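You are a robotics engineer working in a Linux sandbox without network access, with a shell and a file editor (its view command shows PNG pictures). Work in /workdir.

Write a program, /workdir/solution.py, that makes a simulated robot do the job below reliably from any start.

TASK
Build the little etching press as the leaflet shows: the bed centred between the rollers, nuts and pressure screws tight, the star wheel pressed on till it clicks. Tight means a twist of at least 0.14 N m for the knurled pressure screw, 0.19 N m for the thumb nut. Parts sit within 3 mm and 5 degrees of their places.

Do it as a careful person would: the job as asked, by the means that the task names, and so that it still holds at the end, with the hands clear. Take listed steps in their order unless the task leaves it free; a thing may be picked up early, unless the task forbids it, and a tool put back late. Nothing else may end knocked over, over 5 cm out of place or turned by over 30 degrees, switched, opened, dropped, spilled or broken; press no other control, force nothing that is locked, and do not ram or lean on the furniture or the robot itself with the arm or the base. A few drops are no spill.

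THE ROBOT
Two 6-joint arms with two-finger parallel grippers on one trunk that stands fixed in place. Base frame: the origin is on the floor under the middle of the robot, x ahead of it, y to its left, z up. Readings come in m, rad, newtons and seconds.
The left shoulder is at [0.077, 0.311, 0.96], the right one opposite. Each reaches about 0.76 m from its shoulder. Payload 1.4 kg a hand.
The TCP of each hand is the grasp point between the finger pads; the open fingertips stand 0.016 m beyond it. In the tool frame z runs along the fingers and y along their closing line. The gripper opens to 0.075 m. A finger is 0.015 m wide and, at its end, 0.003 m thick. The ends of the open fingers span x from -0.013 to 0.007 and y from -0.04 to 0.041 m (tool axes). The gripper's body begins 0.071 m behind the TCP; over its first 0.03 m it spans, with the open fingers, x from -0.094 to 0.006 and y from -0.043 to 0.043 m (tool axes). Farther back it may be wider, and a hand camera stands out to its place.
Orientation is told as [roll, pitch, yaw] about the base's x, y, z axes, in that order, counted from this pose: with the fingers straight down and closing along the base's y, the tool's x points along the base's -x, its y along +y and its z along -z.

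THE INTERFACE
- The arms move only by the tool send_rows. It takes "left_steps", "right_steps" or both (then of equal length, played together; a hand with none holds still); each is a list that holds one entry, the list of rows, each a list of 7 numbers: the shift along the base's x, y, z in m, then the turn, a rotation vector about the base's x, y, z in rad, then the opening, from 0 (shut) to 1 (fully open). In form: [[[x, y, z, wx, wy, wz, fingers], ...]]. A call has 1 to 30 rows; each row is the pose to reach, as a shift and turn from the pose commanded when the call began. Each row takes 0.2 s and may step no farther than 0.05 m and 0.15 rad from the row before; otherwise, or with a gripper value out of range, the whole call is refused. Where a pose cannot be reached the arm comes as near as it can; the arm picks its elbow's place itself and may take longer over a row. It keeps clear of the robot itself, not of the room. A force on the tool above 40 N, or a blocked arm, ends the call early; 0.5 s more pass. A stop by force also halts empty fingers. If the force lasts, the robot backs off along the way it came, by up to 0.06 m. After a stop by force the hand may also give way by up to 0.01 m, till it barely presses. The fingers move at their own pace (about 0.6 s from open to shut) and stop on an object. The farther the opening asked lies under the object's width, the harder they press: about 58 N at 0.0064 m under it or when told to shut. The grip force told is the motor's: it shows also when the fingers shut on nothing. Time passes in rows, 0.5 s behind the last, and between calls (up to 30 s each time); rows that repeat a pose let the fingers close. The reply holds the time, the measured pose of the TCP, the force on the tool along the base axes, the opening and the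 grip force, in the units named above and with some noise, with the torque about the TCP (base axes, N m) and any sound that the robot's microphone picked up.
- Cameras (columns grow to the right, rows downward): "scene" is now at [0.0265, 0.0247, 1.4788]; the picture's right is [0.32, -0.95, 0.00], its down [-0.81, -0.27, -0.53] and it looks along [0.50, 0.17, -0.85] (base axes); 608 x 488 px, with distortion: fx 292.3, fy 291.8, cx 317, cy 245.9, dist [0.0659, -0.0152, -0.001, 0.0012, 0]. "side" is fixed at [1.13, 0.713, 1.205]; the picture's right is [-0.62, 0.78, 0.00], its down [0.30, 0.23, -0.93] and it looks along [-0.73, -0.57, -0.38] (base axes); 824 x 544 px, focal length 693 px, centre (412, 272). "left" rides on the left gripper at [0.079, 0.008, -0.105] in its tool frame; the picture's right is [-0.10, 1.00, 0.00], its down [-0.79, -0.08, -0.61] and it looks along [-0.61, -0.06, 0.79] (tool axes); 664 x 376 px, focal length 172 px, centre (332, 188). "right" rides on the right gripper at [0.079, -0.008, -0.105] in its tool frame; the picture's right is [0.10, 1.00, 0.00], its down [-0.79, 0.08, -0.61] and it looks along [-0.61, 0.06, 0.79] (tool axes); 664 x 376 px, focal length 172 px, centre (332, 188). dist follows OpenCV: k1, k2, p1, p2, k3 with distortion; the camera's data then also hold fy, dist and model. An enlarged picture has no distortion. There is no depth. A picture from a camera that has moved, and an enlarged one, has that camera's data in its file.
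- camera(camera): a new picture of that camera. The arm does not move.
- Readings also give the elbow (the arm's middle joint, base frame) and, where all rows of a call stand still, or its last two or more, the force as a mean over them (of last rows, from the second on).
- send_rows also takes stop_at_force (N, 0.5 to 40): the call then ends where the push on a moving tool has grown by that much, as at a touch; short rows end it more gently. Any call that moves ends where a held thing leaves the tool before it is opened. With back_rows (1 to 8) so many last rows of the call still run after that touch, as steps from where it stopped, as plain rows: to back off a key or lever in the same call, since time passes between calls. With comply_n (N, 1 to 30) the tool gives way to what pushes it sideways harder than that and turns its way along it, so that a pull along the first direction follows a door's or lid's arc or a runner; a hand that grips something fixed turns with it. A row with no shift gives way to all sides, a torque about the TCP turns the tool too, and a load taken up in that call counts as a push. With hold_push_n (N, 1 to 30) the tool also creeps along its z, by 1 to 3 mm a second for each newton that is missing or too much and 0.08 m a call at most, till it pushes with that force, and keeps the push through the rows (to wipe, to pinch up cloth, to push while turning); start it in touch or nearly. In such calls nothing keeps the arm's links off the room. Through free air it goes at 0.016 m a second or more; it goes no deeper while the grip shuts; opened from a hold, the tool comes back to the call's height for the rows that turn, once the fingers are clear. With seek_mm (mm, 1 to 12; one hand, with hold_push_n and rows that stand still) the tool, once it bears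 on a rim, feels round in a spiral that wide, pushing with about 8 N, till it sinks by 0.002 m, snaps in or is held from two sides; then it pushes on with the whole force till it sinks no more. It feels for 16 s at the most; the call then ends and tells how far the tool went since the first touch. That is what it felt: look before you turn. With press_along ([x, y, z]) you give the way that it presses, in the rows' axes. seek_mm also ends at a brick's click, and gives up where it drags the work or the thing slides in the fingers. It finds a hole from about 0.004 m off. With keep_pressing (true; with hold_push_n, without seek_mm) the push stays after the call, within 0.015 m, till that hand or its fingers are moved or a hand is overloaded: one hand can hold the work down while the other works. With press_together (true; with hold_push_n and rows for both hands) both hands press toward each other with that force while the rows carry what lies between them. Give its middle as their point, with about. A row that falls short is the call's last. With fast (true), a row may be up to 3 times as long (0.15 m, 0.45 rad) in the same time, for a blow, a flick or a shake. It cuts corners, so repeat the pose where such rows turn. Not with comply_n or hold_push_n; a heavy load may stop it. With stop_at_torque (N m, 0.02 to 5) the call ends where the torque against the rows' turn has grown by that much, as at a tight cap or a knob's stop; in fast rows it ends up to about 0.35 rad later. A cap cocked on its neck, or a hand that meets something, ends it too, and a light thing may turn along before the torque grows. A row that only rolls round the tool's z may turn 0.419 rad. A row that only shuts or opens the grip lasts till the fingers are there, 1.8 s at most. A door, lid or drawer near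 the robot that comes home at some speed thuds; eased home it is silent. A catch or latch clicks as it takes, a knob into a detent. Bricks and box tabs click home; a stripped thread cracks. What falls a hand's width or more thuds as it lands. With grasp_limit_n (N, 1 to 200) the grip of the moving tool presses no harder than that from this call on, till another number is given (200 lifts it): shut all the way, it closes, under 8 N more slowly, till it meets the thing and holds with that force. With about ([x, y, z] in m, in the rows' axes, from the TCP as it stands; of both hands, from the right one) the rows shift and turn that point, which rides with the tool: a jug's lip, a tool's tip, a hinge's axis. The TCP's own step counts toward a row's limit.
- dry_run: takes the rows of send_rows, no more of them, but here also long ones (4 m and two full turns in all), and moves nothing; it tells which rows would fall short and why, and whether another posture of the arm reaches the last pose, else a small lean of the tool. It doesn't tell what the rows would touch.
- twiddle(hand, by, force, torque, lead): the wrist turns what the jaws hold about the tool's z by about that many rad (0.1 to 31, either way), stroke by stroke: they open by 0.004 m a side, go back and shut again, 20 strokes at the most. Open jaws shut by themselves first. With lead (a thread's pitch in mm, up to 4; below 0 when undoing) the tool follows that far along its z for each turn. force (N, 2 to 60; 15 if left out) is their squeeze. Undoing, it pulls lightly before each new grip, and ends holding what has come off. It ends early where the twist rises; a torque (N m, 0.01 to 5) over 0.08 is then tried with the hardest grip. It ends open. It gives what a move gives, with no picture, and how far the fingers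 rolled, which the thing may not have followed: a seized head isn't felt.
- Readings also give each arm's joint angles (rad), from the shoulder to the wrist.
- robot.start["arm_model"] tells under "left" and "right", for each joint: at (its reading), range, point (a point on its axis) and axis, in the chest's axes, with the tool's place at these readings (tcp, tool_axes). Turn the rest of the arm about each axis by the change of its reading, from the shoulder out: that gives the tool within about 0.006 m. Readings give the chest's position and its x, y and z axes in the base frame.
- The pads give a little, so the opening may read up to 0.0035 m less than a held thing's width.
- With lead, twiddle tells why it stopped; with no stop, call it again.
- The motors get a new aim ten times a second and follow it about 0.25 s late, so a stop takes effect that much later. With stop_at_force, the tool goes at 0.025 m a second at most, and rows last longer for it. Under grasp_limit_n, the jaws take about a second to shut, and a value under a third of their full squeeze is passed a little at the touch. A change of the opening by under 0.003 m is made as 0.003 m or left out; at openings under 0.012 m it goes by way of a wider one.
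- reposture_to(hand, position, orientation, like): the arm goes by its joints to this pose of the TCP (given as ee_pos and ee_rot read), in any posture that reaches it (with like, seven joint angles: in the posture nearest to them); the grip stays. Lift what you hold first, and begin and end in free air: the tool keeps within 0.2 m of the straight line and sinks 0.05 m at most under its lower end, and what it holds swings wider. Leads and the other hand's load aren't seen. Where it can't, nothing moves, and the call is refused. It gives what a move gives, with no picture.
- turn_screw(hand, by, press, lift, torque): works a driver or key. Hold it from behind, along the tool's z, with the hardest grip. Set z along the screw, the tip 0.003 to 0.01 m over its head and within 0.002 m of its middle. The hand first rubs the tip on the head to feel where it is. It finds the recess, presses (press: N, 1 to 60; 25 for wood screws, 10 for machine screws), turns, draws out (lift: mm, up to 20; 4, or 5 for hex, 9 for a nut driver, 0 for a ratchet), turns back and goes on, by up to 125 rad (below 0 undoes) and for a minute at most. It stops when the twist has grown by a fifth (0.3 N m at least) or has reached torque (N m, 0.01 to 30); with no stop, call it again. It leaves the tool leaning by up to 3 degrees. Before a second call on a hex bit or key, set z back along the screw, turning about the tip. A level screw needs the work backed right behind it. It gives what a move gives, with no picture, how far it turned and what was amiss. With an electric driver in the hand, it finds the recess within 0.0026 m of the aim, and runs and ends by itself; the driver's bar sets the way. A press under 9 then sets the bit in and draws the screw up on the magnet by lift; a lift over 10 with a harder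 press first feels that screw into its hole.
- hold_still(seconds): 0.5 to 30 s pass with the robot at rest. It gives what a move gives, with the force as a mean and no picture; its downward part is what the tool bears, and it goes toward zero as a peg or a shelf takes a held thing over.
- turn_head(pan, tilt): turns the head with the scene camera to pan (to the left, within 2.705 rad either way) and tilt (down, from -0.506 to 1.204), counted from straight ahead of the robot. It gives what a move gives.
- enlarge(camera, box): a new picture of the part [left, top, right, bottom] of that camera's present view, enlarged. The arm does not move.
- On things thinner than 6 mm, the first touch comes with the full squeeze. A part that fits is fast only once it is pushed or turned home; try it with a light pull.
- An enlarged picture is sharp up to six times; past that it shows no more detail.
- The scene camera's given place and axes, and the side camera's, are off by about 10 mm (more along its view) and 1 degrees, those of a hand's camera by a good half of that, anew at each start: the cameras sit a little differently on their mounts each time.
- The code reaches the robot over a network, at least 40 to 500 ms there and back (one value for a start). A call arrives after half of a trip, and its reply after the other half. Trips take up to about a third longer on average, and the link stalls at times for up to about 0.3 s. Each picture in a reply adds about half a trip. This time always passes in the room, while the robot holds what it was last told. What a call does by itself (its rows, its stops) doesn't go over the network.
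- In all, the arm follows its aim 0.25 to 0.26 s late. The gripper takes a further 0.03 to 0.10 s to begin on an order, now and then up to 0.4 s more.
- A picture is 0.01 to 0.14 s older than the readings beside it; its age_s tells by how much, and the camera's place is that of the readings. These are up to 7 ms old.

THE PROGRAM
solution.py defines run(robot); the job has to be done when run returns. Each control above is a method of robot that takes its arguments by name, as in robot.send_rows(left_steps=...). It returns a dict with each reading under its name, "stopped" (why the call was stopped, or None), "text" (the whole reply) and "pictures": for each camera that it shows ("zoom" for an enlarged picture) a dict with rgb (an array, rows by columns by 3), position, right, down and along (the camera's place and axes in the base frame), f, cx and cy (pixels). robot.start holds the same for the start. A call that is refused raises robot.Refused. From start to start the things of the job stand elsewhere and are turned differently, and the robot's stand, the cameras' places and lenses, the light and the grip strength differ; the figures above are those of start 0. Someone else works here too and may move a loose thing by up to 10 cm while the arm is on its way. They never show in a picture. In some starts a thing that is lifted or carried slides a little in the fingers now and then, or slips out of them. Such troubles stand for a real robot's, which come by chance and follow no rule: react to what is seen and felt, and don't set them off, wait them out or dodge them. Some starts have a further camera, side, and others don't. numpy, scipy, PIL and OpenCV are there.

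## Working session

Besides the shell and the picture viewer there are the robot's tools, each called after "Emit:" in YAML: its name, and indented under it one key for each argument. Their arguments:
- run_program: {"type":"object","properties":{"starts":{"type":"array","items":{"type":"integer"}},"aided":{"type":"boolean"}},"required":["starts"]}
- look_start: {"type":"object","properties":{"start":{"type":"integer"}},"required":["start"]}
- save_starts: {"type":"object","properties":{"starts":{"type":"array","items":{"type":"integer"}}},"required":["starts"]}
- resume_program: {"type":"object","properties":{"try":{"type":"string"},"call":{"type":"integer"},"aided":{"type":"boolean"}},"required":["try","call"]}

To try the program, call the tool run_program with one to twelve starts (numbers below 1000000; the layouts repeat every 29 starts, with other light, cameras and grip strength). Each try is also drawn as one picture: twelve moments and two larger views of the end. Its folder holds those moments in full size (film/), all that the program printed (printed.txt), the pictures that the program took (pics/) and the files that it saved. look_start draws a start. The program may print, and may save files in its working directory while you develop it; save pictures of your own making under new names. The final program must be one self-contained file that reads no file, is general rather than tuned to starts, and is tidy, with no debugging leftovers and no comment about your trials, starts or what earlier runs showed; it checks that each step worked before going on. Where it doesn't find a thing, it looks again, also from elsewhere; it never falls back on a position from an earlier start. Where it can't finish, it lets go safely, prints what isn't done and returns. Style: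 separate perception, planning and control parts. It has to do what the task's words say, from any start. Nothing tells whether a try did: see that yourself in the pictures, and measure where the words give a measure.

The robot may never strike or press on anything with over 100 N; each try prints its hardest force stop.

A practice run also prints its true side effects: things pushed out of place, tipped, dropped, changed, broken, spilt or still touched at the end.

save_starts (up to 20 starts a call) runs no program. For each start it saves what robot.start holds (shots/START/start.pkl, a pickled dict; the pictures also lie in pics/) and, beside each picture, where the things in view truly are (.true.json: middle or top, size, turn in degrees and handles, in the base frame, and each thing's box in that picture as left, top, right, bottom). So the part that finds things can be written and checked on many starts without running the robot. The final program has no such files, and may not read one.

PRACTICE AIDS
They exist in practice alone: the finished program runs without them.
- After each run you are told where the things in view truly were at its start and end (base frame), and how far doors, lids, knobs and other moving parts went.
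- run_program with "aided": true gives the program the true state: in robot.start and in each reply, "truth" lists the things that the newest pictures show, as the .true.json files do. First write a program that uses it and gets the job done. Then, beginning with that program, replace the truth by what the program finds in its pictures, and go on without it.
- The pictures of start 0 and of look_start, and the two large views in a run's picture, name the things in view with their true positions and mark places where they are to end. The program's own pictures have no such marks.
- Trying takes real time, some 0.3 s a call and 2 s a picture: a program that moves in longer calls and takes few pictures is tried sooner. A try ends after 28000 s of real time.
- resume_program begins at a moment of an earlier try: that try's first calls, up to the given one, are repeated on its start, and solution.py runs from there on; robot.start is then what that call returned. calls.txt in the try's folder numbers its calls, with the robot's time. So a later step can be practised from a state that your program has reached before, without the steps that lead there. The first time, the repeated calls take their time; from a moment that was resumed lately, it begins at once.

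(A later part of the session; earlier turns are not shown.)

```bash
cd /workdir; cat src/m_threads.py src/n_wheel.py src/o_job.py
```

```text
# ======================================================================================
# Control: nuts and screws. The wrist can't stand over them, so the whole hand swings about the thread.
# ======================================================================================
class Thread:
    """pitch and catch (how far over its seat the thread takes hold) in mm; tight in N m."""

    def __init__(self, pitch, catch, tight):
        self.pitch, self.catch, self.tight = pitch / 1000, catch / 1000, tight


THREADS = {NUT: Thread(1.0, 6.5, 0.19), SCREW: Thread(1.25, 6.7, 0.14)}
QUICK_STEP, SLOW_STEP = 0.28, 0.13
FIRST_TURN, SEATED = 45 * DEG, 0.001
TURN_GRIP, RESISTANCE = 36, 0.1


def put_on_thread(worker, arm, seat, for_good=True):
    """Stands the held nut or screw on its thread and lets it go; for good, it first gets a part of a turn."""
    catch, turn = THREADS[seat.kind].catch, worker.bring(arm, seat)
    stand = worker.seen_stand(arm)
    for aside in worker.asides(arm):
        stand = worker.line_up(arm, seat, turn, stand, aside)
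        truth(worker, arm, seat, 'above')
        point = arm.grip[:3, 3]
        goal = arm.dipped(arm.tool, point, worker.height(arm, seat, stand) - seat.entry + 0.004)
        for force in (0, 1.5, 3):
            if worker.height(arm, seat, stand) > max(catch + 0.0005, seat.entry - 0.003):
                arm.press(goal, point, -force * EZ)
                log('dip', force, rel(arm, seat, turn, stand), arm.force)
        if catch + 0.003 < worker.height(arm, seat, stand) < seat.entry - 0.002:
            arm.press(moved(stand @ seat.at @ turn @ inverse(arm.grip), catch * EZ), point, -1.5 * EZ)
            log('down', rel(arm, seat, turn, stand), arm.force)
        stand = worker.sight(arm, seat, stand)
        log('seen', rel(arm, seat, turn, stand))
        truth(worker, arm, seat, 'pressed')
        if worker.height(arm, seat, stand) < (catch + seat.entry) / 2:
            break
        worker.draw_back(arm, seat, stand)
    else:
        raise Mishap(f"the {seat.kind.name} does not find its thread")
    at, yaw = pose(position=(arm.tool @ arm.grip)[:3, 3]), heading(arm.tool)
    stroke = Stroke(worker.bench, arm.chain, arm.held, at, 0, (inverse(pose(rot_z(yaw), at[:3, 3])) @ arm.tool)[None])
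    if for_good and stroke.worth and stroke.end < yaw < stroke.begin + 0.2:
        postures = arm.chain.joints(stroke.tools(at, swing(yaw, max(stroke.end, yaw - FIRST_TURN), SLOW_STEP)))
        arm.follow(postures, lead=np.array([arm.bend(q, point, -3 * EZ) for q in postures]), free=False)
        log('first turn', (yaw - stroke.end) / DEG, rel(arm, seat, turn, stand), arm.force)
    thing = worker.release(arm, TURN_HOVER * EZ)
    thing.at, thing.fitted = moved(seat.at if for_good else stand @ seat.at, catch * EZ), for_good
    truth(worker, arm, seat, 'released')
    return thing


class Turner:
    """Runs down and tightens a nut or a screw that is on its thread, with the hand that swings best there."""

    def __init__(self, worker, thing, seat):
        self.worker, self.thing, self.seat, self.thread = worker, thing, seat, THREADS[thing.kind]
        self.at = worker.bench.stand @ thing.at
        self.stroke = max((Stroke(worker.bench, chain, thing, self.at, self.height, thing.kind.grasps)
                           for chain in worker.chains.values()), key=lambda stroke: stroke.worth)
        if not self.stroke.worth:
            raise Mishap(f"no hand can turn the {thing.kind.name}")
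        self.arm, self.opening = worker.arms[self.stroke.hand], thing.kind.width + TURN_SPARE + 0.002
        self.middle, self.span = (self.stroke.begin + self.stroke.end) / 2, self.stroke.begin - self.stroke.end
        self.idle = [0.06]
        log('stroke', self.arm.hand, self.stroke.begin/DEG, self.stroke.end/DEG, math.acos(-self.stroke.grasp[2,2])/DEG)

    @property
    def height(self):
        return max(self.thing.at[2, 3] - self.seat.at[2, 3], 0)

    @property
    def barely_on(self):
        return self.height > self.thread.catch - 0.7 * self.thread.pitch

    def look(self, stand=None):
        """Measures where the part is; given the stand's pose, also how far it is over its seat."""
        kind, eyes = self.thing.kind, self.worker.eyes
        shot = eyes.shot_of(self.arm, kind, moved(self.at, -0.004 * EZ), 0.012)
        seen = eyes.closely(shot, kind.mesh, self.at, variances([0.0015, 0.0015, 0.003], [0.01, 0.01, 0.001]),
                            shot.screen(self.worker.bench, kind, self.at, [self.thing]), 0.008)
        if seen is None or not eyes.coloured(shot, kind, seen):
            return False
        self.at = pose(self.at[:3, :3], seen[:3, 3])
        if stand is not None:
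            nearby = eyes.stand_nearby(shot, stand)
            home = (stand if nearby is None else nearby) @ self.seat.at
            self.thing.at = moved(self.seat.at, (self.at[2, 3] - home[2, 3]) * EZ)
            log('height', (apply(inverse(home), self.at[:3, 3]) * 1000).round(1))
        return True

    def inspect(self):
        """With the hand over the part, measures how far that still has to go."""
        arm = self.arm
        arm.set_fingers(self.opening)
        if apart(arm.tool, self.at)[0] < 0.06:
            arm.straight(moved(arm.tool, TURN_HOVER * EZ), 0.012)
        self.worker.travel(arm, arm.chain.joints(moved(self.stroke.tools(self.at, self.middle), TURN_HOVER * EZ)))
        stand = self.worker.seen_stand(arm)
        self.at = stand @ self.thing.at
        if not self.look(stand):
            self.worker.bench.things.remove(self.thing)
            raise Mishap(f"the {self.thing.kind.name} is not on its thread")

    def swing_back(self, yaw):
        """Opens the fingers and swings the hand back to a heading."""
        arm = self.arm
        now = self.middle + wrap(heading(arm.tool) - self.middle)
        back = arm.chain.joints(self.stroke.tools(self.at, swing(now, yaw, QUICK_STEP)))
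        arm.follow([arm.q, arm.q, *back], self.opening, fast=True)
        log('  back', ((apply(arm.tool, PINCH) - apply(self.stroke.tools(self.at, yaw), PINCH)) * 1000).round(1))
        arm.settle(self.stroke.tools(self.at, yaw), PINCH, slackness((3, 3, 2.5), (4, 4, 15)), 2)

    def turn(self, begin, end, grip):
        """Grips and turns; returns the twist beyond that of a free turn, or None if the fingers slid off."""
        arm, slowly = self.arm, self.barely_on
        yaws = swing(begin, end, SLOW_STEP if slowly else QUICK_STEP)
        forth = [arm.q] * (2 if arm.opening else 0) + list(arm.chain.joints(self.stroke.tools(self.at, yaws)))
        push = np.array([arm.bend(q, PINCH, -2 * EZ * slowly) for q in forth])
        ran = arm.follow(forth, 0.0, push, free=False, fast=True, grasp_limit_n=grip)
        astray = apply(arm.tool, PINCH) - apply(self.stroke.tools(self.at, end), PINCH)
        log('  forth', (begin - end) / DEG, (astray * 1000).round(1), 'F', arm.force, 'M', arm.moment[2], 'w %.4f' % arm.width, arm.reply[arm.hand + '_grasp_force'], 'h %.1f' % (self.height * 1000))
        truth(self.worker, arm, self.seat, 'turn' if self.height > 0.0003 else 'stop')
        drop = min(self.thread.pitch * (begin - end) / (2 * math.pi), self.height)
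        self.at, self.thing.at = moved(self.at, -drop * EZ), moved(self.thing.at, -drop * EZ)
        if not ran or arm.width < self.thing.kind.width - 0.004 or norm(astray[:2]) > 0.009:
            return None
        twist = arm.moment[2] - np.median(self.idle)
        if twist < RESISTANCE:
            self.idle.append(arm.moment[2])
        return twist

    def turn_until(self, wanted, yaws, grip=TURN_GRIP):
        """One stroke with halts at the headings; tells whether the twist was reached, or gives None."""
        self.swing_back(yaws[0])
        for begin, end in zip(yaws, yaws[1:]):
            twist = self.turn(begin, end, grip)
            if twist is None or twist > wanted:
                return None if twist is None else True
        return False

    def run_down(self):
        """Long strokes, near the seat bit by bit; tells whether the part then resists."""
        a_stroke = self.thread.pitch * self.span / (2 * math.pi)
        for _ in range(int((1.1 * self.height + 0.001) / a_stroke) + 1):
            bits = 1 if self.height > a_stroke + 0.0003 else int(self.span / (35 * DEG)) + 1
            resists = self.turn_until(RESISTANCE, np.linspace(self.stroke.begin, self.stroke.end, bits + 1))
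            if resists is not False:
                return bool(resists) or self.height < SEATED
        return False

    def tighten(self):
        """Winds the wrist up in small steps; tells whether the twist got safely over the tight one."""
        yaws = self.middle + np.linspace(1, -1, 8) * min(0.2, self.span / 2)
        return any(self.turn_until(self.thread.tight + 0.07, yaws, grip) for grip in (40, 45, 50))

    def work(self):
        tight = False
        for _ in range(8):
            self.inspect()
            if tight and self.height < SEATED:
                self.thing.at = self.seat.at
                return
            self.arm.straight(self.stroke.tools(self.at, self.middle), 0.01)
            self.look()
            tight = self.run_down() and self.tighten()
        raise Mishap(f"the {self.thing.kind.name} does not get tight")
# ======================================================================================
# Control: the star wheel. One hand pushes it on while the other holds the stand from the far side.
# ======================================================================================
WHEEL_PUSHES = (6, 12, 18, 24, 29, 34, 38, 42)
STAND_FRICTION = 9


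def clicks(arm):
    return "click" in arm.heard or "snap" in arm.heard


def lean_on_stand(worker, arm):
    """Brings the shut fingers to the stand's side; returns the tool's pose there, or None if that can't be."""
    tool, out = brace(worker.bench, arm.chain), worker.bench.stand[:3, 1]
    if tool is not None:
        worker.move(arm, arm.chain.joints(moved(tool, 0.035 * out)), 0.002)
        arm.straight(moved(tool, 0.008 * out), 0.01)
        arm.settle(moved(tool, 0.008 * out), FINGERTIP, slackness((2, 3, 2), (5, 5, 5)), 2)
        arm.press(moved(tool, -0.002 * out), FINGERTIP, -2 * out, 5)
        log('brace', (apply(inverse(worker.bench.stand), apply(arm.tool, FINGERTIP)) * 1000).round(1), arm.force, tool[:3, 2])
    return tool


def enter_wheel(worker, arm, seat, turn):
    """Slips the held wheel over the end of the shaft; returns the stand's pose as seen from there."""
    stand = worker.seen_stand(arm)
    for aside in worker.asides(arm):
        out = stand[:3, :3] @ seat.out
        stand = worker.line_up(arm, seat, turn, stand, aside - out * (aside @ out))
        truth(worker, arm, seat, 'before')
        goal = moved(arm.tool, (seat.entry - 0.007 - worker.height(arm, seat, stand)) * out)
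        for force in (0, 3):
            arm.press(goal, arm.grip[:3, 3], -force * out, 4)
            log('enter', force, rel(arm, seat, turn, stand), arm.force)
        stand = worker.sight(arm, seat, stand)
        log('seen', rel(arm, seat, turn, stand))
        truth(worker, arm, seat, 'entered')
        if worker.height(arm, seat, stand) < seat.entry - 0.004:
            return stand
        worker.draw_back(arm, seat, stand)
    raise Mishap("the star wheel does not find the shaft")


def press_wheel_on(worker, arm, seat):
    """Pushes the held wheel onto the shaft, harder and harder until it clicks."""
    other = next(a for a in worker.arms.values() if a is not arm)
    turn = worker.bring(arm, seat)
    brace_tool = lean_on_stand(worker, other)
    stand = enter_wheel(worker, arm, seat, turn)
    out, point = stand[:3, :3] @ seat.out, arm.grip[:3, 3]
    home = stand @ seat.at @ turn @ inverse(arm.grip)
    clicked = clicks(arm)
    for force in WHEEL_PUSHES:
        if brace_tool is not None and force > STAND_FRICTION:
            other.press(brace_tool, FINGERTIP, (force - STAND_FRICTION) * out)
            log('brace', (apply(inverse(stand), apply(other.tool, FINGERTIP)) * 1000).round(1), other.force)
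        ran = arm.press(home, point, -force * out, 4, hold=2)
        log('push', force, rel(arm, seat, turn, stand), arm.force, arm.heard)
        truth(worker, arm, seat, 'push')
        clicked = clicked or clicks(arm) or clicks(other)
        if clicked or not ran:
            break
    arm.press(home, point, -STAND_FRICTION * out)
    if brace_tool is not None:
        other.press(brace_tool, FINGERTIP, np.zeros(3))
    arm.press(home, point, np.zeros(3))
    if brace_tool is not None:
        other.straight(moved(brace_tool, -0.035 * out), 0.012)
    thing = worker.release(arm, 0.035 * out)
    thing.at, thing.fitted = seat.at, True
    truth(worker, arm, seat, 'released')
    return clicked
# ======================================================================================
# The job: the leaflet, step by step
# ======================================================================================
TRIES_A_STEP = 8


class Builder:
    """Fills the leaflet's seats in their order, and looks again after whatever goes amiss."""

    def __init__(self, robot):
        self.worker = Worker(robot)
        self.bench = self.worker.bench
        self.seated, self.done = {}, []

    def holder(self):
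        return next((arm for arm in self.worker.arms.values() if arm.held), None)

    def put_aside(self, arm):
        spot = aside_spot(self.bench, arm.chain, arm.held, inverse(arm.grip), arm.width)
        self.worker.set_down(arm, spot)

    def fetch(self, seats):
        """Takes a part for one of the seats in hand, moving it first if need be; returns the arm and the seat."""
        worker, bench, kind = self.worker, self.bench, seats[0].kind
        arm = self.holder()
        if arm:
            eases = [seating_ease(bench, arm.chain, seat, kind.alike @ inverse(arm.grip)).max() for seat in seats]
            if arm.held.kind is kind and max(eases) > FEASIBLE:
                return arm, seats[int(np.argmax(eases))]
            self.put_aside(arm)
        if kind in bench.lacking():
            worker.search()
        if not bench.loose(kind):
            raise Mishap(f"no {kind.name} is in sight")
        for _ in range(3):
            plans = (direct_transfer, relay_transfer if kind is SCREW else staging_transfer)
            transfer = next(filter(None, (plan(bench, worker.chains, seats) for plan in plans)), None)
            if transfer is None:
                break
            log('TRANSFER', kind.name, transfer.hand, transfer.worth, 'makeshift' * transfer.makeshift, None if transfer.spot is None else transfer.spot[:2, 3], 'tilt', math.acos(-transfer.grasp[2, 2]) / DEG)
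            arm = worker.take(transfer)
            if transfer.seat in seats:
                return arm, transfer.seat
            if transfer.seat:
                put_on_thread(worker, arm, transfer.seat, for_good=False)
            else:
                worker.set_down(arm, transfer.spot)
        raise Mishap(f"no hand can bring a {kind.name} to its place")

    def advance(self, seats):
        """Fills one of the seats, or finishes the one that was begun."""
        worker, kind = self.worker, seats[0].kind
        seat = next((s for s in seats if self.seated.get(s) in self.bench.things and self.seated[s].fitted), None)
        if seat is None:
            arm, seat = self.fetch(seats)
            self.seated[seat] = arm.held
            if kind in THREADS:
                put_on_thread(worker, arm, seat)
            elif kind is WHEEL:
                press_wheel_on(worker, arm, seat)
            else:
                worker.set_in(arm, seat)
        if kind in THREADS:
            Turner(worker, self.seated[seat], seat).work()
        self.done.append(seat)
        log('DONE', kind.name, seat.at[:2, 3] * 1000)

    def persist(self, action):
        """Does something, and again after a new look at the bench if it goes amiss."""
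        for tried in range(TRIES_A_STEP):
            try:
                if tried:
                    self.worker.recover()
                return action()
            except Mishap as mishap:
                log('MISHAP', mishap)
                log(snapshot(self, 'mishap'))
                print(f"trouble: {mishap}")
        raise Mishap("too many tries")

    def open_seats(self, seats):
        return [seat for seat in seats if seat not in self.done]

    def build(self):
        if not self.bench.things:
            self.worker.prepare()
            log(compare(self.bench))
        for seats in LEAFLET:
            while self.open_seats(seats):
                log(snapshot(self, str(len(self.done))))
                self.persist(lambda: self.advance(self.open_seats(seats)))

    def withdraw(self):
        """Leaves the hands empty and clear of the work."""
        if self.holder():
            self.put_aside(self.holder())
        for arm in self.worker.arms.values():
            self.worker.park(arm)


def run(robot):
    builder = Builder(robot)
    for action in (builder.build, builder.withdraw):
        try:
            action()
        except Mishap as mishap:
            print(f"stopped: {mishap}")
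    left = [seat.kind.name for seats in LEAFLET for seat in builder.open_seats(seats)]
    print("not done: " + ", ".join(left) if left else "the press is built")
```

```bash
cd /workdir; echo "released" > dev/flags.txt; cat dev/lg.sh; rm -rf runs/00* runs/01*
```

```text
#!/bin/bash
# lg.sh RUN START regex : compact log lines
d=$(ls -d /workdir/runs/$(printf %03d $((10#$1)))_start$2 | head -1)
sed 's/^\[ *\([0-9]*\) *\([0-9]*\)[.0-9]* *[0-9]*\]/\1 \2s/' $d/log.txt | grep -E "${3:-.}" | cut -c1-${4:-170}
```

Emit:
run_program:
  starts: [0,1,3,8,13,17]
  aided: true

```text
start 0: the program ran to its end; ended at 1536 s after 838 calls; force stops 0; side effects: none; picture: runs/035_start0/film.png
truly, at the start (base frame, m): press stand middle [0.424, 0.134, 0.825], turned 95.0 degrees; long drive roller middle [0.345, 0.425, 0.765], turned 6.0 degrees; short pressure roller middle [0.422, 0.432, 0.765], turned 167.0 degrees; press bed middle [0.495, 0.295, 0.751], turned -90.0 degrees; bearing block middle [0.317, -0.131, 0.754], turned -45.0 degrees; bridge middle [0.649, 0.407, 0.748], turned -15.0 degrees; bearing block middle [0.497, -0.239, 0.754], turned -16.0 degrees; bridge middle [0.523, 0.562, 0.748], turned 83.0 degrees; knurled pressure screw middle [0.611, -0.204, 0.768], turned -98.0 degrees; thumb nut middle [0.388, -0.128, 0.747], turned -110.0 degrees; thumb nut middle [0.37, -0.072, 0.747], turned -68.0 degrees; knurled pressure screw middle [0.603, -0.263, 0.768], turned -98.0 degrees; thumb nut middle [0.426, -0.184, 0.747], turned -81.0 degrees; thumb nut middle [0.439, -0.259, 0.747], turned -118.0 degrees; star wheel middle [0.511, -0.046, 0.754], turned -39.0 degrees; roller cradle middle [0.384, 0.435, 0.747], turned -94.0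 degrees
truly, at the end (base frame, m): press stand middle [0.425, 0.118, 0.825], turned 86.0 degrees; long drive roller middle [0.425, 0.106, 0.812], turned -4.0 degrees; short pressure roller middle [0.425, 0.117, 0.854], turned 176.0 degrees; press bed middle [0.425, 0.117, 0.841], turned -94.0 degrees; bearing block middle [0.429, 0.177, 0.874], turned -94.0 degrees; bridge middle [0.421, 0.058, 0.898], turned -94.0 degrees; bearing block middle [0.421, 0.059, 0.874], turned -94.0 degrees; bridge middle [0.43, 0.177, 0.898], turned 87.0 degrees; knurled pressure screw middle [0.611, -0.204, 0.768], turned -98.0 degrees; thumb nut middle [0.473, 0.174, 0.909], turned -77.0 degrees; thumb nut middle [0.691, 0.257, 0.753], turned -69.0 degrees; knurled pressure screw middle [0.603, -0.263, 0.768], turned -98.0 degrees; thumb nut middle [0.465, 0.056, 0.909], turned -75.0 degrees; thumb nut middle [0.336, 0.095, 0.848], turned -57.0 degrees; star wheel middle [0.511, -0.046, 0.754], turned -39.0 degrees; leaflet middle [0.835, 0.132, 0.873], turned -90.0 degrees
trouble: the bearing block is not where it was
trouble: the thumb nut is not on its thread
trouble: the thumb nut is not on its thread
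trouble: the thumb nut is not where it was

start 1: the program ran to its end; ended at 326 s after 254 calls; force stops 0; side effects: mp lower is still touched; picture: runs/035_start1/film.png
truly, at the start (base frame, m): press stand middle [0.525, 0.059, 0.825], turned -91.0 degrees; long drive roller middle [0.382, 0.363, 0.765], turned -11.0 degrees; short pressure roller middle [0.457, 0.347, 0.765], turned 150.0 degrees; press bed middle [0.486, 0.197, 0.751], turned -90.0 degrees; bearing block middle [0.328, -0.046, 0.754], turned 11.0 degrees; bridge middle [0.586, 0.511, 0.748], turned 154.0 degrees; bearing block middle [0.329, -0.405, 0.754], turned 56.0 degrees; bridge middle [0.615, 0.369, 0.748], turned -118.0 degrees; knurled pressure screw middle [0.578, -0.316, 0.768], turned -75.0 degrees; thumb nut middle [0.453, -0.193, 0.747], turned -99.0 degrees; thumb nut middle [0.355, -0.234, 0.747], turned -109.0 degrees; knurled pressure screw middle [0.593, -0.374, 0.768], turned -75.0 degrees; thumb nut middle [0.449, -0.27, 0.747], turned -60.0 degrees; thumb nut middle [0.517, -0.387, 0.747], turned 121.0 degrees; star wheel middle [0.57, -0.184, 0.754], turned -63.0 degrees; roller cradle middle [0.422, 0.361, 0.747], turned -111.0 degrees
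truly, at the end (base frame, m): press stand middle [0.525, 0.059, 0.825], turned -91.0 degrees; long drive roller middle [0.526, 0.046, 0.903], turned -1.0 degrees; short pressure roller middle [0.457, 0.347, 0.765], turned 159.0 degrees; press bed middle [0.486, 0.197, 0.751], turned -90.0 degrees; bearing block middle [0.328, -0.046, 0.754], turned 11.0 degrees; bridge middle [0.586, 0.511, 0.748], turned 154.0 degrees; bearing block middle [0.329, -0.405, 0.754], turned 56.0 degrees; bridge middle [0.615, 0.369, 0.748], turned -118.0 degrees; knurled pressure screw middle [0.578, -0.316, 0.768], turned -75.0 degrees; thumb nut middle [0.453, -0.193, 0.747], turned -99.0 degrees; thumb nut middle [0.355, -0.234, 0.747], turned -109.0 degrees; knurled pressure screw middle [0.593, -0.374, 0.768], turned -75.0 degrees; thumb nut middle [0.449, -0.27, 0.747], turned -60.0 degrees; thumb nut middle [0.517, -0.387, 0.747], turned 121.0 degrees; star wheel middle [0.57, -0.184, 0.754], turned -63.0 degrees; leaflet middle [0.796, -0.046, 0.873], turned -89.0 degrees
trouble: the long drive roller does not go in
trouble: the long drive roller does not go in

start 3: the program ran to its end; ended at 1835 s after 1024 calls; force stops 0; side effects: none; picture: runs/035_start3/film.png
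truly, at the start (base frame, m): press stand middle [0.565, 0.089, 0.825], turned 79.0 degrees; long drive roller middle [0.343, 0.442, 0.765], turned -6.0 degrees; short pressure roller middle [0.42, 0.433, 0.765], turned 155.0 degrees; press bed middle [0.48, 0.281, 0.751], turned -99.0 degrees; bearing block middle [0.371, 0.142, 0.754], turned -155.0 degrees; bridge middle [0.541, 0.412, 0.748], turned 116.0 degrees; bearing block middle [0.684, -0.164, 0.754], turned 66.0 degrees; bridge middle [0.69, 0.28, 0.748], turned -136.0 degrees; knurled pressure screw middle [0.601, -0.246, 0.768], turned -58.0 degrees; thumb nut middle [0.341, -0.133, 0.747], turned -110.0 degrees; thumb nut middle [0.322, -0.19, 0.747], turned -122.0 degrees; knurled pressure screw middle [0.633, -0.297, 0.768], turned -58.0 degrees; thumb nut middle [0.35, -0.244, 0.747], turned -53.0 degrees; thumb nut middle [0.432, -0.265, 0.747], turned -86.0 degrees; star wheel middle [0.475, -0.106, 0.754], turned -78.0 degrees; roller cradle middle [0.383, 0.443, 0.747], turned -106.0 degrees
truly, at the end (base frame, m): press stand middle [0.565, 0.089, 0.825], turned 79.0 degrees; long drive roller middle [0.563, 0.078, 0.812], turned -11.0 degrees; short pressure roller middle [0.565, 0.089, 0.854], turned -11.0 degrees; press bed middle [0.565, 0.089, 0.841], turned -100.0 degrees; bearing block middle [0.576, 0.147, 0.874], turned -101.0 degrees; bridge middle [0.576, 0.147, 0.898], turned 80.0 degrees; bearing block middle [0.554, 0.031, 0.874], turned 79.0 degrees; bridge middle [0.553, 0.031, 0.898], turned -100.0 degrees; knurled pressure screw middle [0.576, 0.147, 0.914], turned -26.0 degrees; thumb nut middle [0.597, 0.023, 0.909], turned -75.0 degrees; thumb nut middle [0.619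, 0.138, 0.909], turned -105.0 degrees; knurled pressure screw middle [0.553, 0.031, 0.914], turned -17.0 degrees; thumb nut middle [0.533, 0.155, 0.909], turned -11.0 degrees; thumb nut middle [0.511, 0.039, 0.909], turned -90.0 degrees; star wheel middle [0.549, 0.006, 0.812], turned 169.0 degrees; roller cradle middle [0.383, 0.443, 0.747], turned -106.0 degrees
the press is built

start 8: the program ran to its end; ended at 1566 s after 797 calls; force stops 0; side effects: none; picture: runs/035_start8/film.png
truly, at the start (base frame, m): press stand middle [0.5, -0.031, 0.825], turned -92.0 degrees; long drive roller middle [0.375, 0.349, 0.765], turned -20.0 degrees; short pressure roller middle [0.446, 0.322, 0.765], turned 141.0 degrees; press bed middle [0.447, 0.137, 0.751], turned -97.0 degrees; bearing block middle [0.337, 0.014, 0.754], turned 77.0 degrees; bridge middle [0.564, 0.447, 0.748], turned -25.0 degrees; bearing block middle [0.328, -0.225, 0.754], turned -1.0 degrees; bridge middle [0.632, 0.16, 0.748], turned -154.0 degrees; knurled pressure screw middle [0.548, -0.365, 0.768], turned -77.0 degrees; thumb nut middle [0.391, -0.338, 0.747], turned 110.0 degrees; thumb nut middle [0.441, -0.328, 0.747], turned -96.0 degrees; knurled pressure screw middle [0.562, -0.423, 0.768], turned -77.0 degrees; thumb nut middle [0.448, -0.448, 0.747], turned -58.0 degrees; thumb nut middle [0.355, -0.395, 0.747], turned -98.0 degrees; star wheel middle [0.491, -0.204, 0.754], turned -46.0 degrees; roller cradle middle [0.413, 0.341, 0.747], turned -120.0 degrees
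truly, at the end (base frame, m): press stand middle [0.498, -0.027, 0.825], turned -89.0 degrees; long drive roller middle [0.499, -0.04, 0.812], turned 1.0 degrees; short pressure roller middle [0.498, -0.027, 0.854], turned 1.0 degrees; press bed middle [0.499, -0.027, 0.841], turned -89.0 degrees; bearing block middle [0.498, 0.032, 0.874], turned 91.0 degrees; bridge middle [0.497, 0.033, 0.898], turned -89.0 degrees; bearing block middle [0.499, -0.085, 0.874], turned -89.0 degrees; bridge middle [0.499, -0.087, 0.898], turned -89.0 degrees; knurled pressure screw middle [0.548, -0.365, 0.768], turned -77.0 degrees; thumb nut middle [0.541, 0.033, 0.909], turned 120.0 degrees; thumb nut middle [0.584, 0.0, 0.843], turned -85.0 degrees; knurled pressure screw middle [0.562, -0.423, 0.768], turned -77.0 degrees; thumb nut middle [0.455, -0.086, 0.909], turned -72.0 degrees; thumb nut middle [0.543, -0.085, 0.909], turned -100.0 degrees; star wheel middle [0.491, -0.204, 0.754], turned -46.0 degrees; roller cradle middle [0.412, 0.341, 0.747], turned -120.0 degrees
trouble: the thumb nut is not on its thread
trouble: no thumb nut is in sight

start 13: the program ran to its end; ended at 750 s after 622 calls; force stops 0; side effects: mp bridge0 is still touched; picture: runs/035_start13/film.png
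truly, at the start (base frame, m): press stand middle [0.619, 0.142, 0.825], turned -96.0 degrees; long drive roller middle [0.427, 0.456, 0.765], turned 48.0 degrees; short pressure roller middle [0.48, 0.511, 0.765], turned -152.0 degrees; press bed middle [0.492, 0.306, 0.751], turned -95.0 degrees; bearing block middle [0.419, 0.088, 0.754], turned 30.0 degrees; bridge middle [0.682, 0.534, 0.748], turned 78.0 degrees; bearing block middle [0.35, 0.111, 0.754], turned -119.0 degrees; bridge middle [0.703, 0.327, 0.748], turned -2.0 degrees; knurled pressure screw middle [0.67, -0.199, 0.768], turned -58.0 degrees; thumb nut middle [0.427, -0.046, 0.747], turned -72.0 degrees; thumb nut middle [0.379, -0.169, 0.747], turned -10.0 degrees; knurled pressure screw middle [0.701, -0.25, 0.768], turned -58.0 degrees; thumb nut middle [0.47, -0.279, 0.747], turned -107.0 degrees; thumb nut middle [0.391, -0.218, 0.747], turned -80.0 degrees; star wheel middle [0.552, -0.042, 0.754], turned -41.0 degrees; roller cradle middle [0.45, 0.488, 0.747], turned -53.0 degrees
truly, at the end (base frame, m): press stand middle [0.619, 0.142, 0.825], turned -96.0 degrees; long drive roller middle [0.618, 0.13, 0.812], turned -6.0 degrees; short pressure roller middle [0.619, 0.141, 0.854], turned -6.0 degrees; press bed middle [0.618, 0.143, 0.841], turned -96.0 degrees; bearing block middle [0.625, 0.201, 0.874], turned 85.0 degrees; bridge middle [0.635, 0.197, 0.924], turned 84.0 degrees; bearing block middle [0.35, 0.111, 0.754], turned -119.0 degrees; bridge middle [0.703, 0.327, 0.748], turned -2.0 degrees; knurled pressure screw middle [0.67, -0.199, 0.768], turned -58.0 degrees; thumb nut middle [0.427, -0.046, 0.747], turned -72.0 degrees; thumb nut middle [0.379, -0.169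, 0.747], turned -10.0 degrees; knurled pressure screw middle [0.701, -0.25, 0.768], turned -58.0 degrees; thumb nut middle [0.47, -0.279, 0.747], turned -107.0 degrees; thumb nut middle [0.391, -0.218, 0.747], turned -80.0 degrees; star wheel middle [0.552, -0.042, 0.754], turned -41.0 degrees; leaflet middle [0.873, 0.101, 0.873], turned -94.0 degrees
trouble: the bearing block does not go in
trouble: the bridge does not go in
trouble: the bridge does not go in

start 17: the program ran to its end; ended at 798 s after 589 calls; force stops 0; side effects: mp bridge0 is still touched; picture: runs/035_start17/film.png
truly, at the start (base frame, m): press stand middle [0.584, -0.02, 0.825], turned -97.0 degrees; long drive roller middle [0.49, 0.316, 0.765], turned 9.0 degrees; short pressure roller middle [0.566, 0.326, 0.765], turned 169.0 degrees; press bed middle [0.527, 0.159, 0.751], turned -94.0 degrees; bearing block middle [0.423, -0.099, 0.754], turned 33.0 degrees; bridge middle [0.735, 0.446, 0.748], turned 25.0 degrees; bearing block middle [0.489, -0.197, 0.754], turned 125.0 degrees; bridge middle [0.786, 0.306, 0.748], turned 77.0 degrees; knurled pressure screw middle [0.696, -0.372, 0.768], turned -96.0 degrees; thumb nut middle [0.462, -0.327, 0.747], turned -117.0 degrees; thumb nut middle [0.513, -0.299, 0.747], turned -98.0 degrees; knurled pressure screw middle [0.689, -0.431, 0.768], turned -96.0 degrees; thumb nut middle [0.561, -0.423, 0.747], turned -96.0 degrees; thumb nut middle [0.414, -0.354, 0.747], turned -103.0 degrees; star wheel middle [0.664, -0.239, 0.754], turned -39.0 degrees; roller cradle middle [0.528, 0.327, 0.747], turned -91.0 degrees
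truly, at the end (base frame, m): press stand middle [0.584, -0.02, 0.825], turned -97.0 degrees; long drive roller middle [0.583, -0.033, 0.812], turned -7.0 degrees; short pressure roller middle [0.584, -0.021, 0.854], turned -8.0 degrees; press bed middle [0.585, -0.02, 0.841], turned -98.0 degrees; bearing block middle [0.591, 0.039, 0.874], turned 83.0 degrees; bridge middle [0.605, 0.037, 0.934], turned 84.0 degrees; bearing block middle [0.577, -0.079, 0.874], turned 82.0 degrees; bridge middle [0.786, 0.306, 0.748], turned 77.0 degrees; knurled pressure screw middle [0.696, -0.372, 0.768], turned -96.0 degrees; thumb nut middle [0.462, -0.327, 0.747], turned -117.0 degrees; thumb nut middle [0.513, -0.299, 0.747], turned -98.0 degrees; knurled pressure screw middle [0.689, -0.431, 0.768], turned -96.0 degrees; thumb nut middle [0.561, -0.423, 0.747], turned -96.0 degrees; thumb nut middle [0.414, -0.354, 0.747], turned -103.0 degrees; star wheel middle [0.664, -0.239, 0.754], turned -39.0 degrees; leaflet middle [0.875, 0.018, 0.873], turned -92.0 degrees
trouble: the bridge does not go in
trouble: the bridge does not go in
```

```bash
cd /workdir; cd dev; ./lg.sh 35 1 "TRANSFER|line|->|dip|lower|MISHAP|STOP|width|lifted|stand err|bring" 150 | head -70
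```

```text
66 64s stand err [-1.6, 3.3, -1.2, 0.0, 0.0, 5.3]
66 64s TRANSFER long drive roller left 0.381  None tilt 33.226
78 92s width 0.035 [-2.2, -0.5, 0.6]
79 94s lifted [2.0, 3.8, 4.5, -2.4, 0.8, -2.7] [0.1, -0.3, -3.2] [0.03, -0.09, 0.02] [-0.73, 13.11, 0.53, -16.14, 0.08, 2.04]
80 94s bring ease 0.272
83 99s line [-4.9, -4.3, 3.6, 3.6, 19.6, -8.7]
89 107s   -> [-0.2, 0.8, -0.4, -5.2, -1.6, -2.0]
90 107s line [-0.7, 0.6, -0.7, -4.3, -0.5, -0.0]
91 109s   -> [0.4, -0.2, 0.4, -7.1, -5.0, 0.0]
92 110s dip [-1.0, 0.2, 79.3, 3.1, 13.0, -0.1] [-0.7, 0.6, -2.5]
93 112s lower 0.072 [1.8, -0.8, 78.9, -3.3, -13.7, 4.5] [-2.5, -1.4, 1.3]
94 114s STOP stopped in row 6 (left hand): the force on the tool changed by as much as was asked; the commanded pose now lies on the row's line, as fa
95 115s lower 0.042 [1.4, -1.3, 78.6, -5.1, -24.3, 4.7] [-2.5, 0.3, 2.6]
97 116s line [0.7, 0.2, -4.2, 9.1, -8.7, 8.1]
100 121s   -> [-0.8, 1.2, -0.5, 2.2, -0.4, 1.8]
101 121s line [-1.1, 0.5, -0.4, 3.0, 0.1, 1.5]
104 124s   -> [-0.2, 0.6, -0.2, 2.2, -4.8, 4.5]
105 126s dip [-1.3, 1.2, 82.2, 9.3, 6.8, 5.8] [-0.7, 1.0, -1.5]
106 128s lower 0.072 [1.4, 0.0, 77.9, -5.3, -12.2, -0.5] [-2.8, -0.2, 0.6]
107 130s STOP stopped in row 6 (left hand): the force on the tool changed by as much as was asked; the commanded pose now lies on the row's line, as f
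108 131s lower 0.042 [1.2, -0.8, 77.3, -8.4, -30.7, 5.4] [-3.3, 0.2, 2.4]
110 132s line [-0.2, 0.7, 1.5, 2.6, -28.1, 9.4]
111 134s   -> [0.4, -1.3, 0.8, -2.7, -28.0, 1.8]
112 135s dip [-0.5, -0.7, 83.5, 4.3, -17.4, 2.2] [-0.4, 0.3, -2.1]
113 137s lower 0.072 [1.8, -0.7, 78.2, -7.0, -12.3, 1.8] [-2.3, 1.5, -0.8]
114 139s STOP stopped in row 5 (left hand): the force on the tool changed by as much as was asked; the commanded pose now lies on the row's line, as f
115 140s lower 0.042 [-1.9, 0.5, 74.4, 3.8, -9.4, 2.5] [2.0, -0.8, -1.8]
117 142s line [-1.8, 1.5, 1.8, 11.7, -5.7, 4.7]
121 147s   -> [0.6, -0.1, 0.8, 3.1, -14.0, 5.0]
122 147s line [1.0, -0.2, 1.6, 2.4, -14.9, 4.7]
122 147s   -> [1.0, -0.2, 1.6, 2.4, -14.9, 4.7]
123 149s dip [0.1, 0.9, 80.7, 13.5, 0.9, 6.8] [-0.9, 1.0, -3.1]
124 150s lower 0.072 [2.2, -0.7, 77.8, -5.4, -12.4, 1.7] [-2.5, 0.0, 1.1]
125 152s STOP stopped in row 6 (left hand): the force on the tool changed by as much as was asked; the commanded pose now lies on the row's line, as f
126 153s lower 0.042 [1.6, -1.2, 77.6, -4.6, -31.4, 5.6] [-3.2, 0.5, 2.6]
128 154s line [1.4, -0.6, 0.8, 3.5, -29.0, 10.2]
129 156s   -> [-0.2, -0.7, -1.6, 5.4, -18.3, 5.9]
130 156s line [-0.1, -0.7, -0.9, 6.3, -19.4, 5.3]
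130 156s   -> [-0.1, -0.7, -0.9, 6.3, -19.4, 5.3]
131 158s dip [-0.8, -0.1, 80.5, 14.7, -7.1, 6.2] [-1.4, 0.3, -2.8]
132 159s lower 0.072 [1.3, -0.1, 77.0, 0.7, -10.4, 2.8] [-4.2, 1.0, 2.5]
133 162s lower 0.042 [-0.5, -1.3, 43.3, -1.5, -0.2, 2.7] [-0.3, -0.1, -1.3]
134 165s STOP stopped in row 10 (left hand): the force on the tool changed by as much as was asked; the commanded pose now lies on the row's line, as 
135 166s lower 0.009 [-1.8, -1.8, 20.4, -16.6, 0.4, 6.4] [-0.5, 1.5, 0.0]
136 169s MISHAP the long drive roller does not go in
146 178s bring ease 0.532
149 186s line [-2.2, -1.5, 4.4, 1.6, 6.8, -6.3]
151 189s   -> [-0.3, 0.1, 0.7, -5.3, -2.8, -2.8]
152 189s line [-0.7, -0.1, 0.4, -3.3, -2.3, -2.1]
152 189s   -> [-0.7, -0.1, 0.4, -3.3, -2.3, -2.1]
153 191s dip [-2.2, 0.4, 78.8, 7.1, 15.5, -0.5] [-0.9, 0.5, -1.5]
154 193s lower 0.072 [0.1, -0.1, 71.5, 5.5, 6.9, -0.5] [-0.8, -0.5, -1.7]
155 195s lower 0.042 [-0.4, -0.5, 41.6, -0.8, 6.0, 1.0] [0.6, -0.6, -2.4]
156 198s lower 0.011 [-0.2, -1.2, 20.9, -11.8, 0.8, 8.6] [-3.8, 1.3, 6.5]
158 201s line [-0.6, -0.3, -1.7, -7.1, 10.3, 4.1]
161 205s   -> [-0.1, 0.8, -1.7, -0.3, 8.3, 1.2]
162 206s dip [-1.1, 1.1, 79.2, 9.6, 24.4, 0.4] [-1.3, -0.1, -1.4]
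163 208s lower 0.072 [3.1, -0.7, 78.6, 1.3, -17.8, 6.6] [-4.6, 1.8, 4.0]
164 210s STOP stopped in row 7 (left hand): the force on the tool changed by as much as was asked; the commanded pose now lies on the row's line, as f
165 211s lower 0.042 [2.4, -1.0, 78.6, 2.3, -35.8, 8.3] [-3.2, 1.2, 2.6]
167 213s line [1.5, -0.0, 0.6, 7.6, -29.9, 7.7]
168 214s   -> [0.8, -1.2, -0.3, 2.1, -26.0, 5.2]
169 216s dip [0.1, -0.3, 80.5, 13.7, -12.1, 4.7] [-1.1, -0.1, -2.3]
170 217s lower 0.072 [0.8, -0.4, 76.1, 4.9, -3.6, 1.4] [-0.8, -0.3, -1.7]
171 219s STOP stopped in row 5 (left hand): the force on the tool changed by as much as was asked; the commanded pose now lies on the row's line, as f
172 220s lower 0.042 [-1.7, -0.4, 73.6, 10.2, -2.6, -0.1] [2.3, -0.5, -1.3]
174 222s line [-1.4, 0.4, 1.8, 14.5, -0.1, 4.5]
176 224s   -> [1.0, -0.4, 0.6, 7.0, -8.8, 10.7]
177 224s line [1.7, -0.2, 1.4, 5.8, -9.4, 11.0]
180 228s   -> [0.6, 0.0, 0.3, 6.1, -1.4, 7.3]
```

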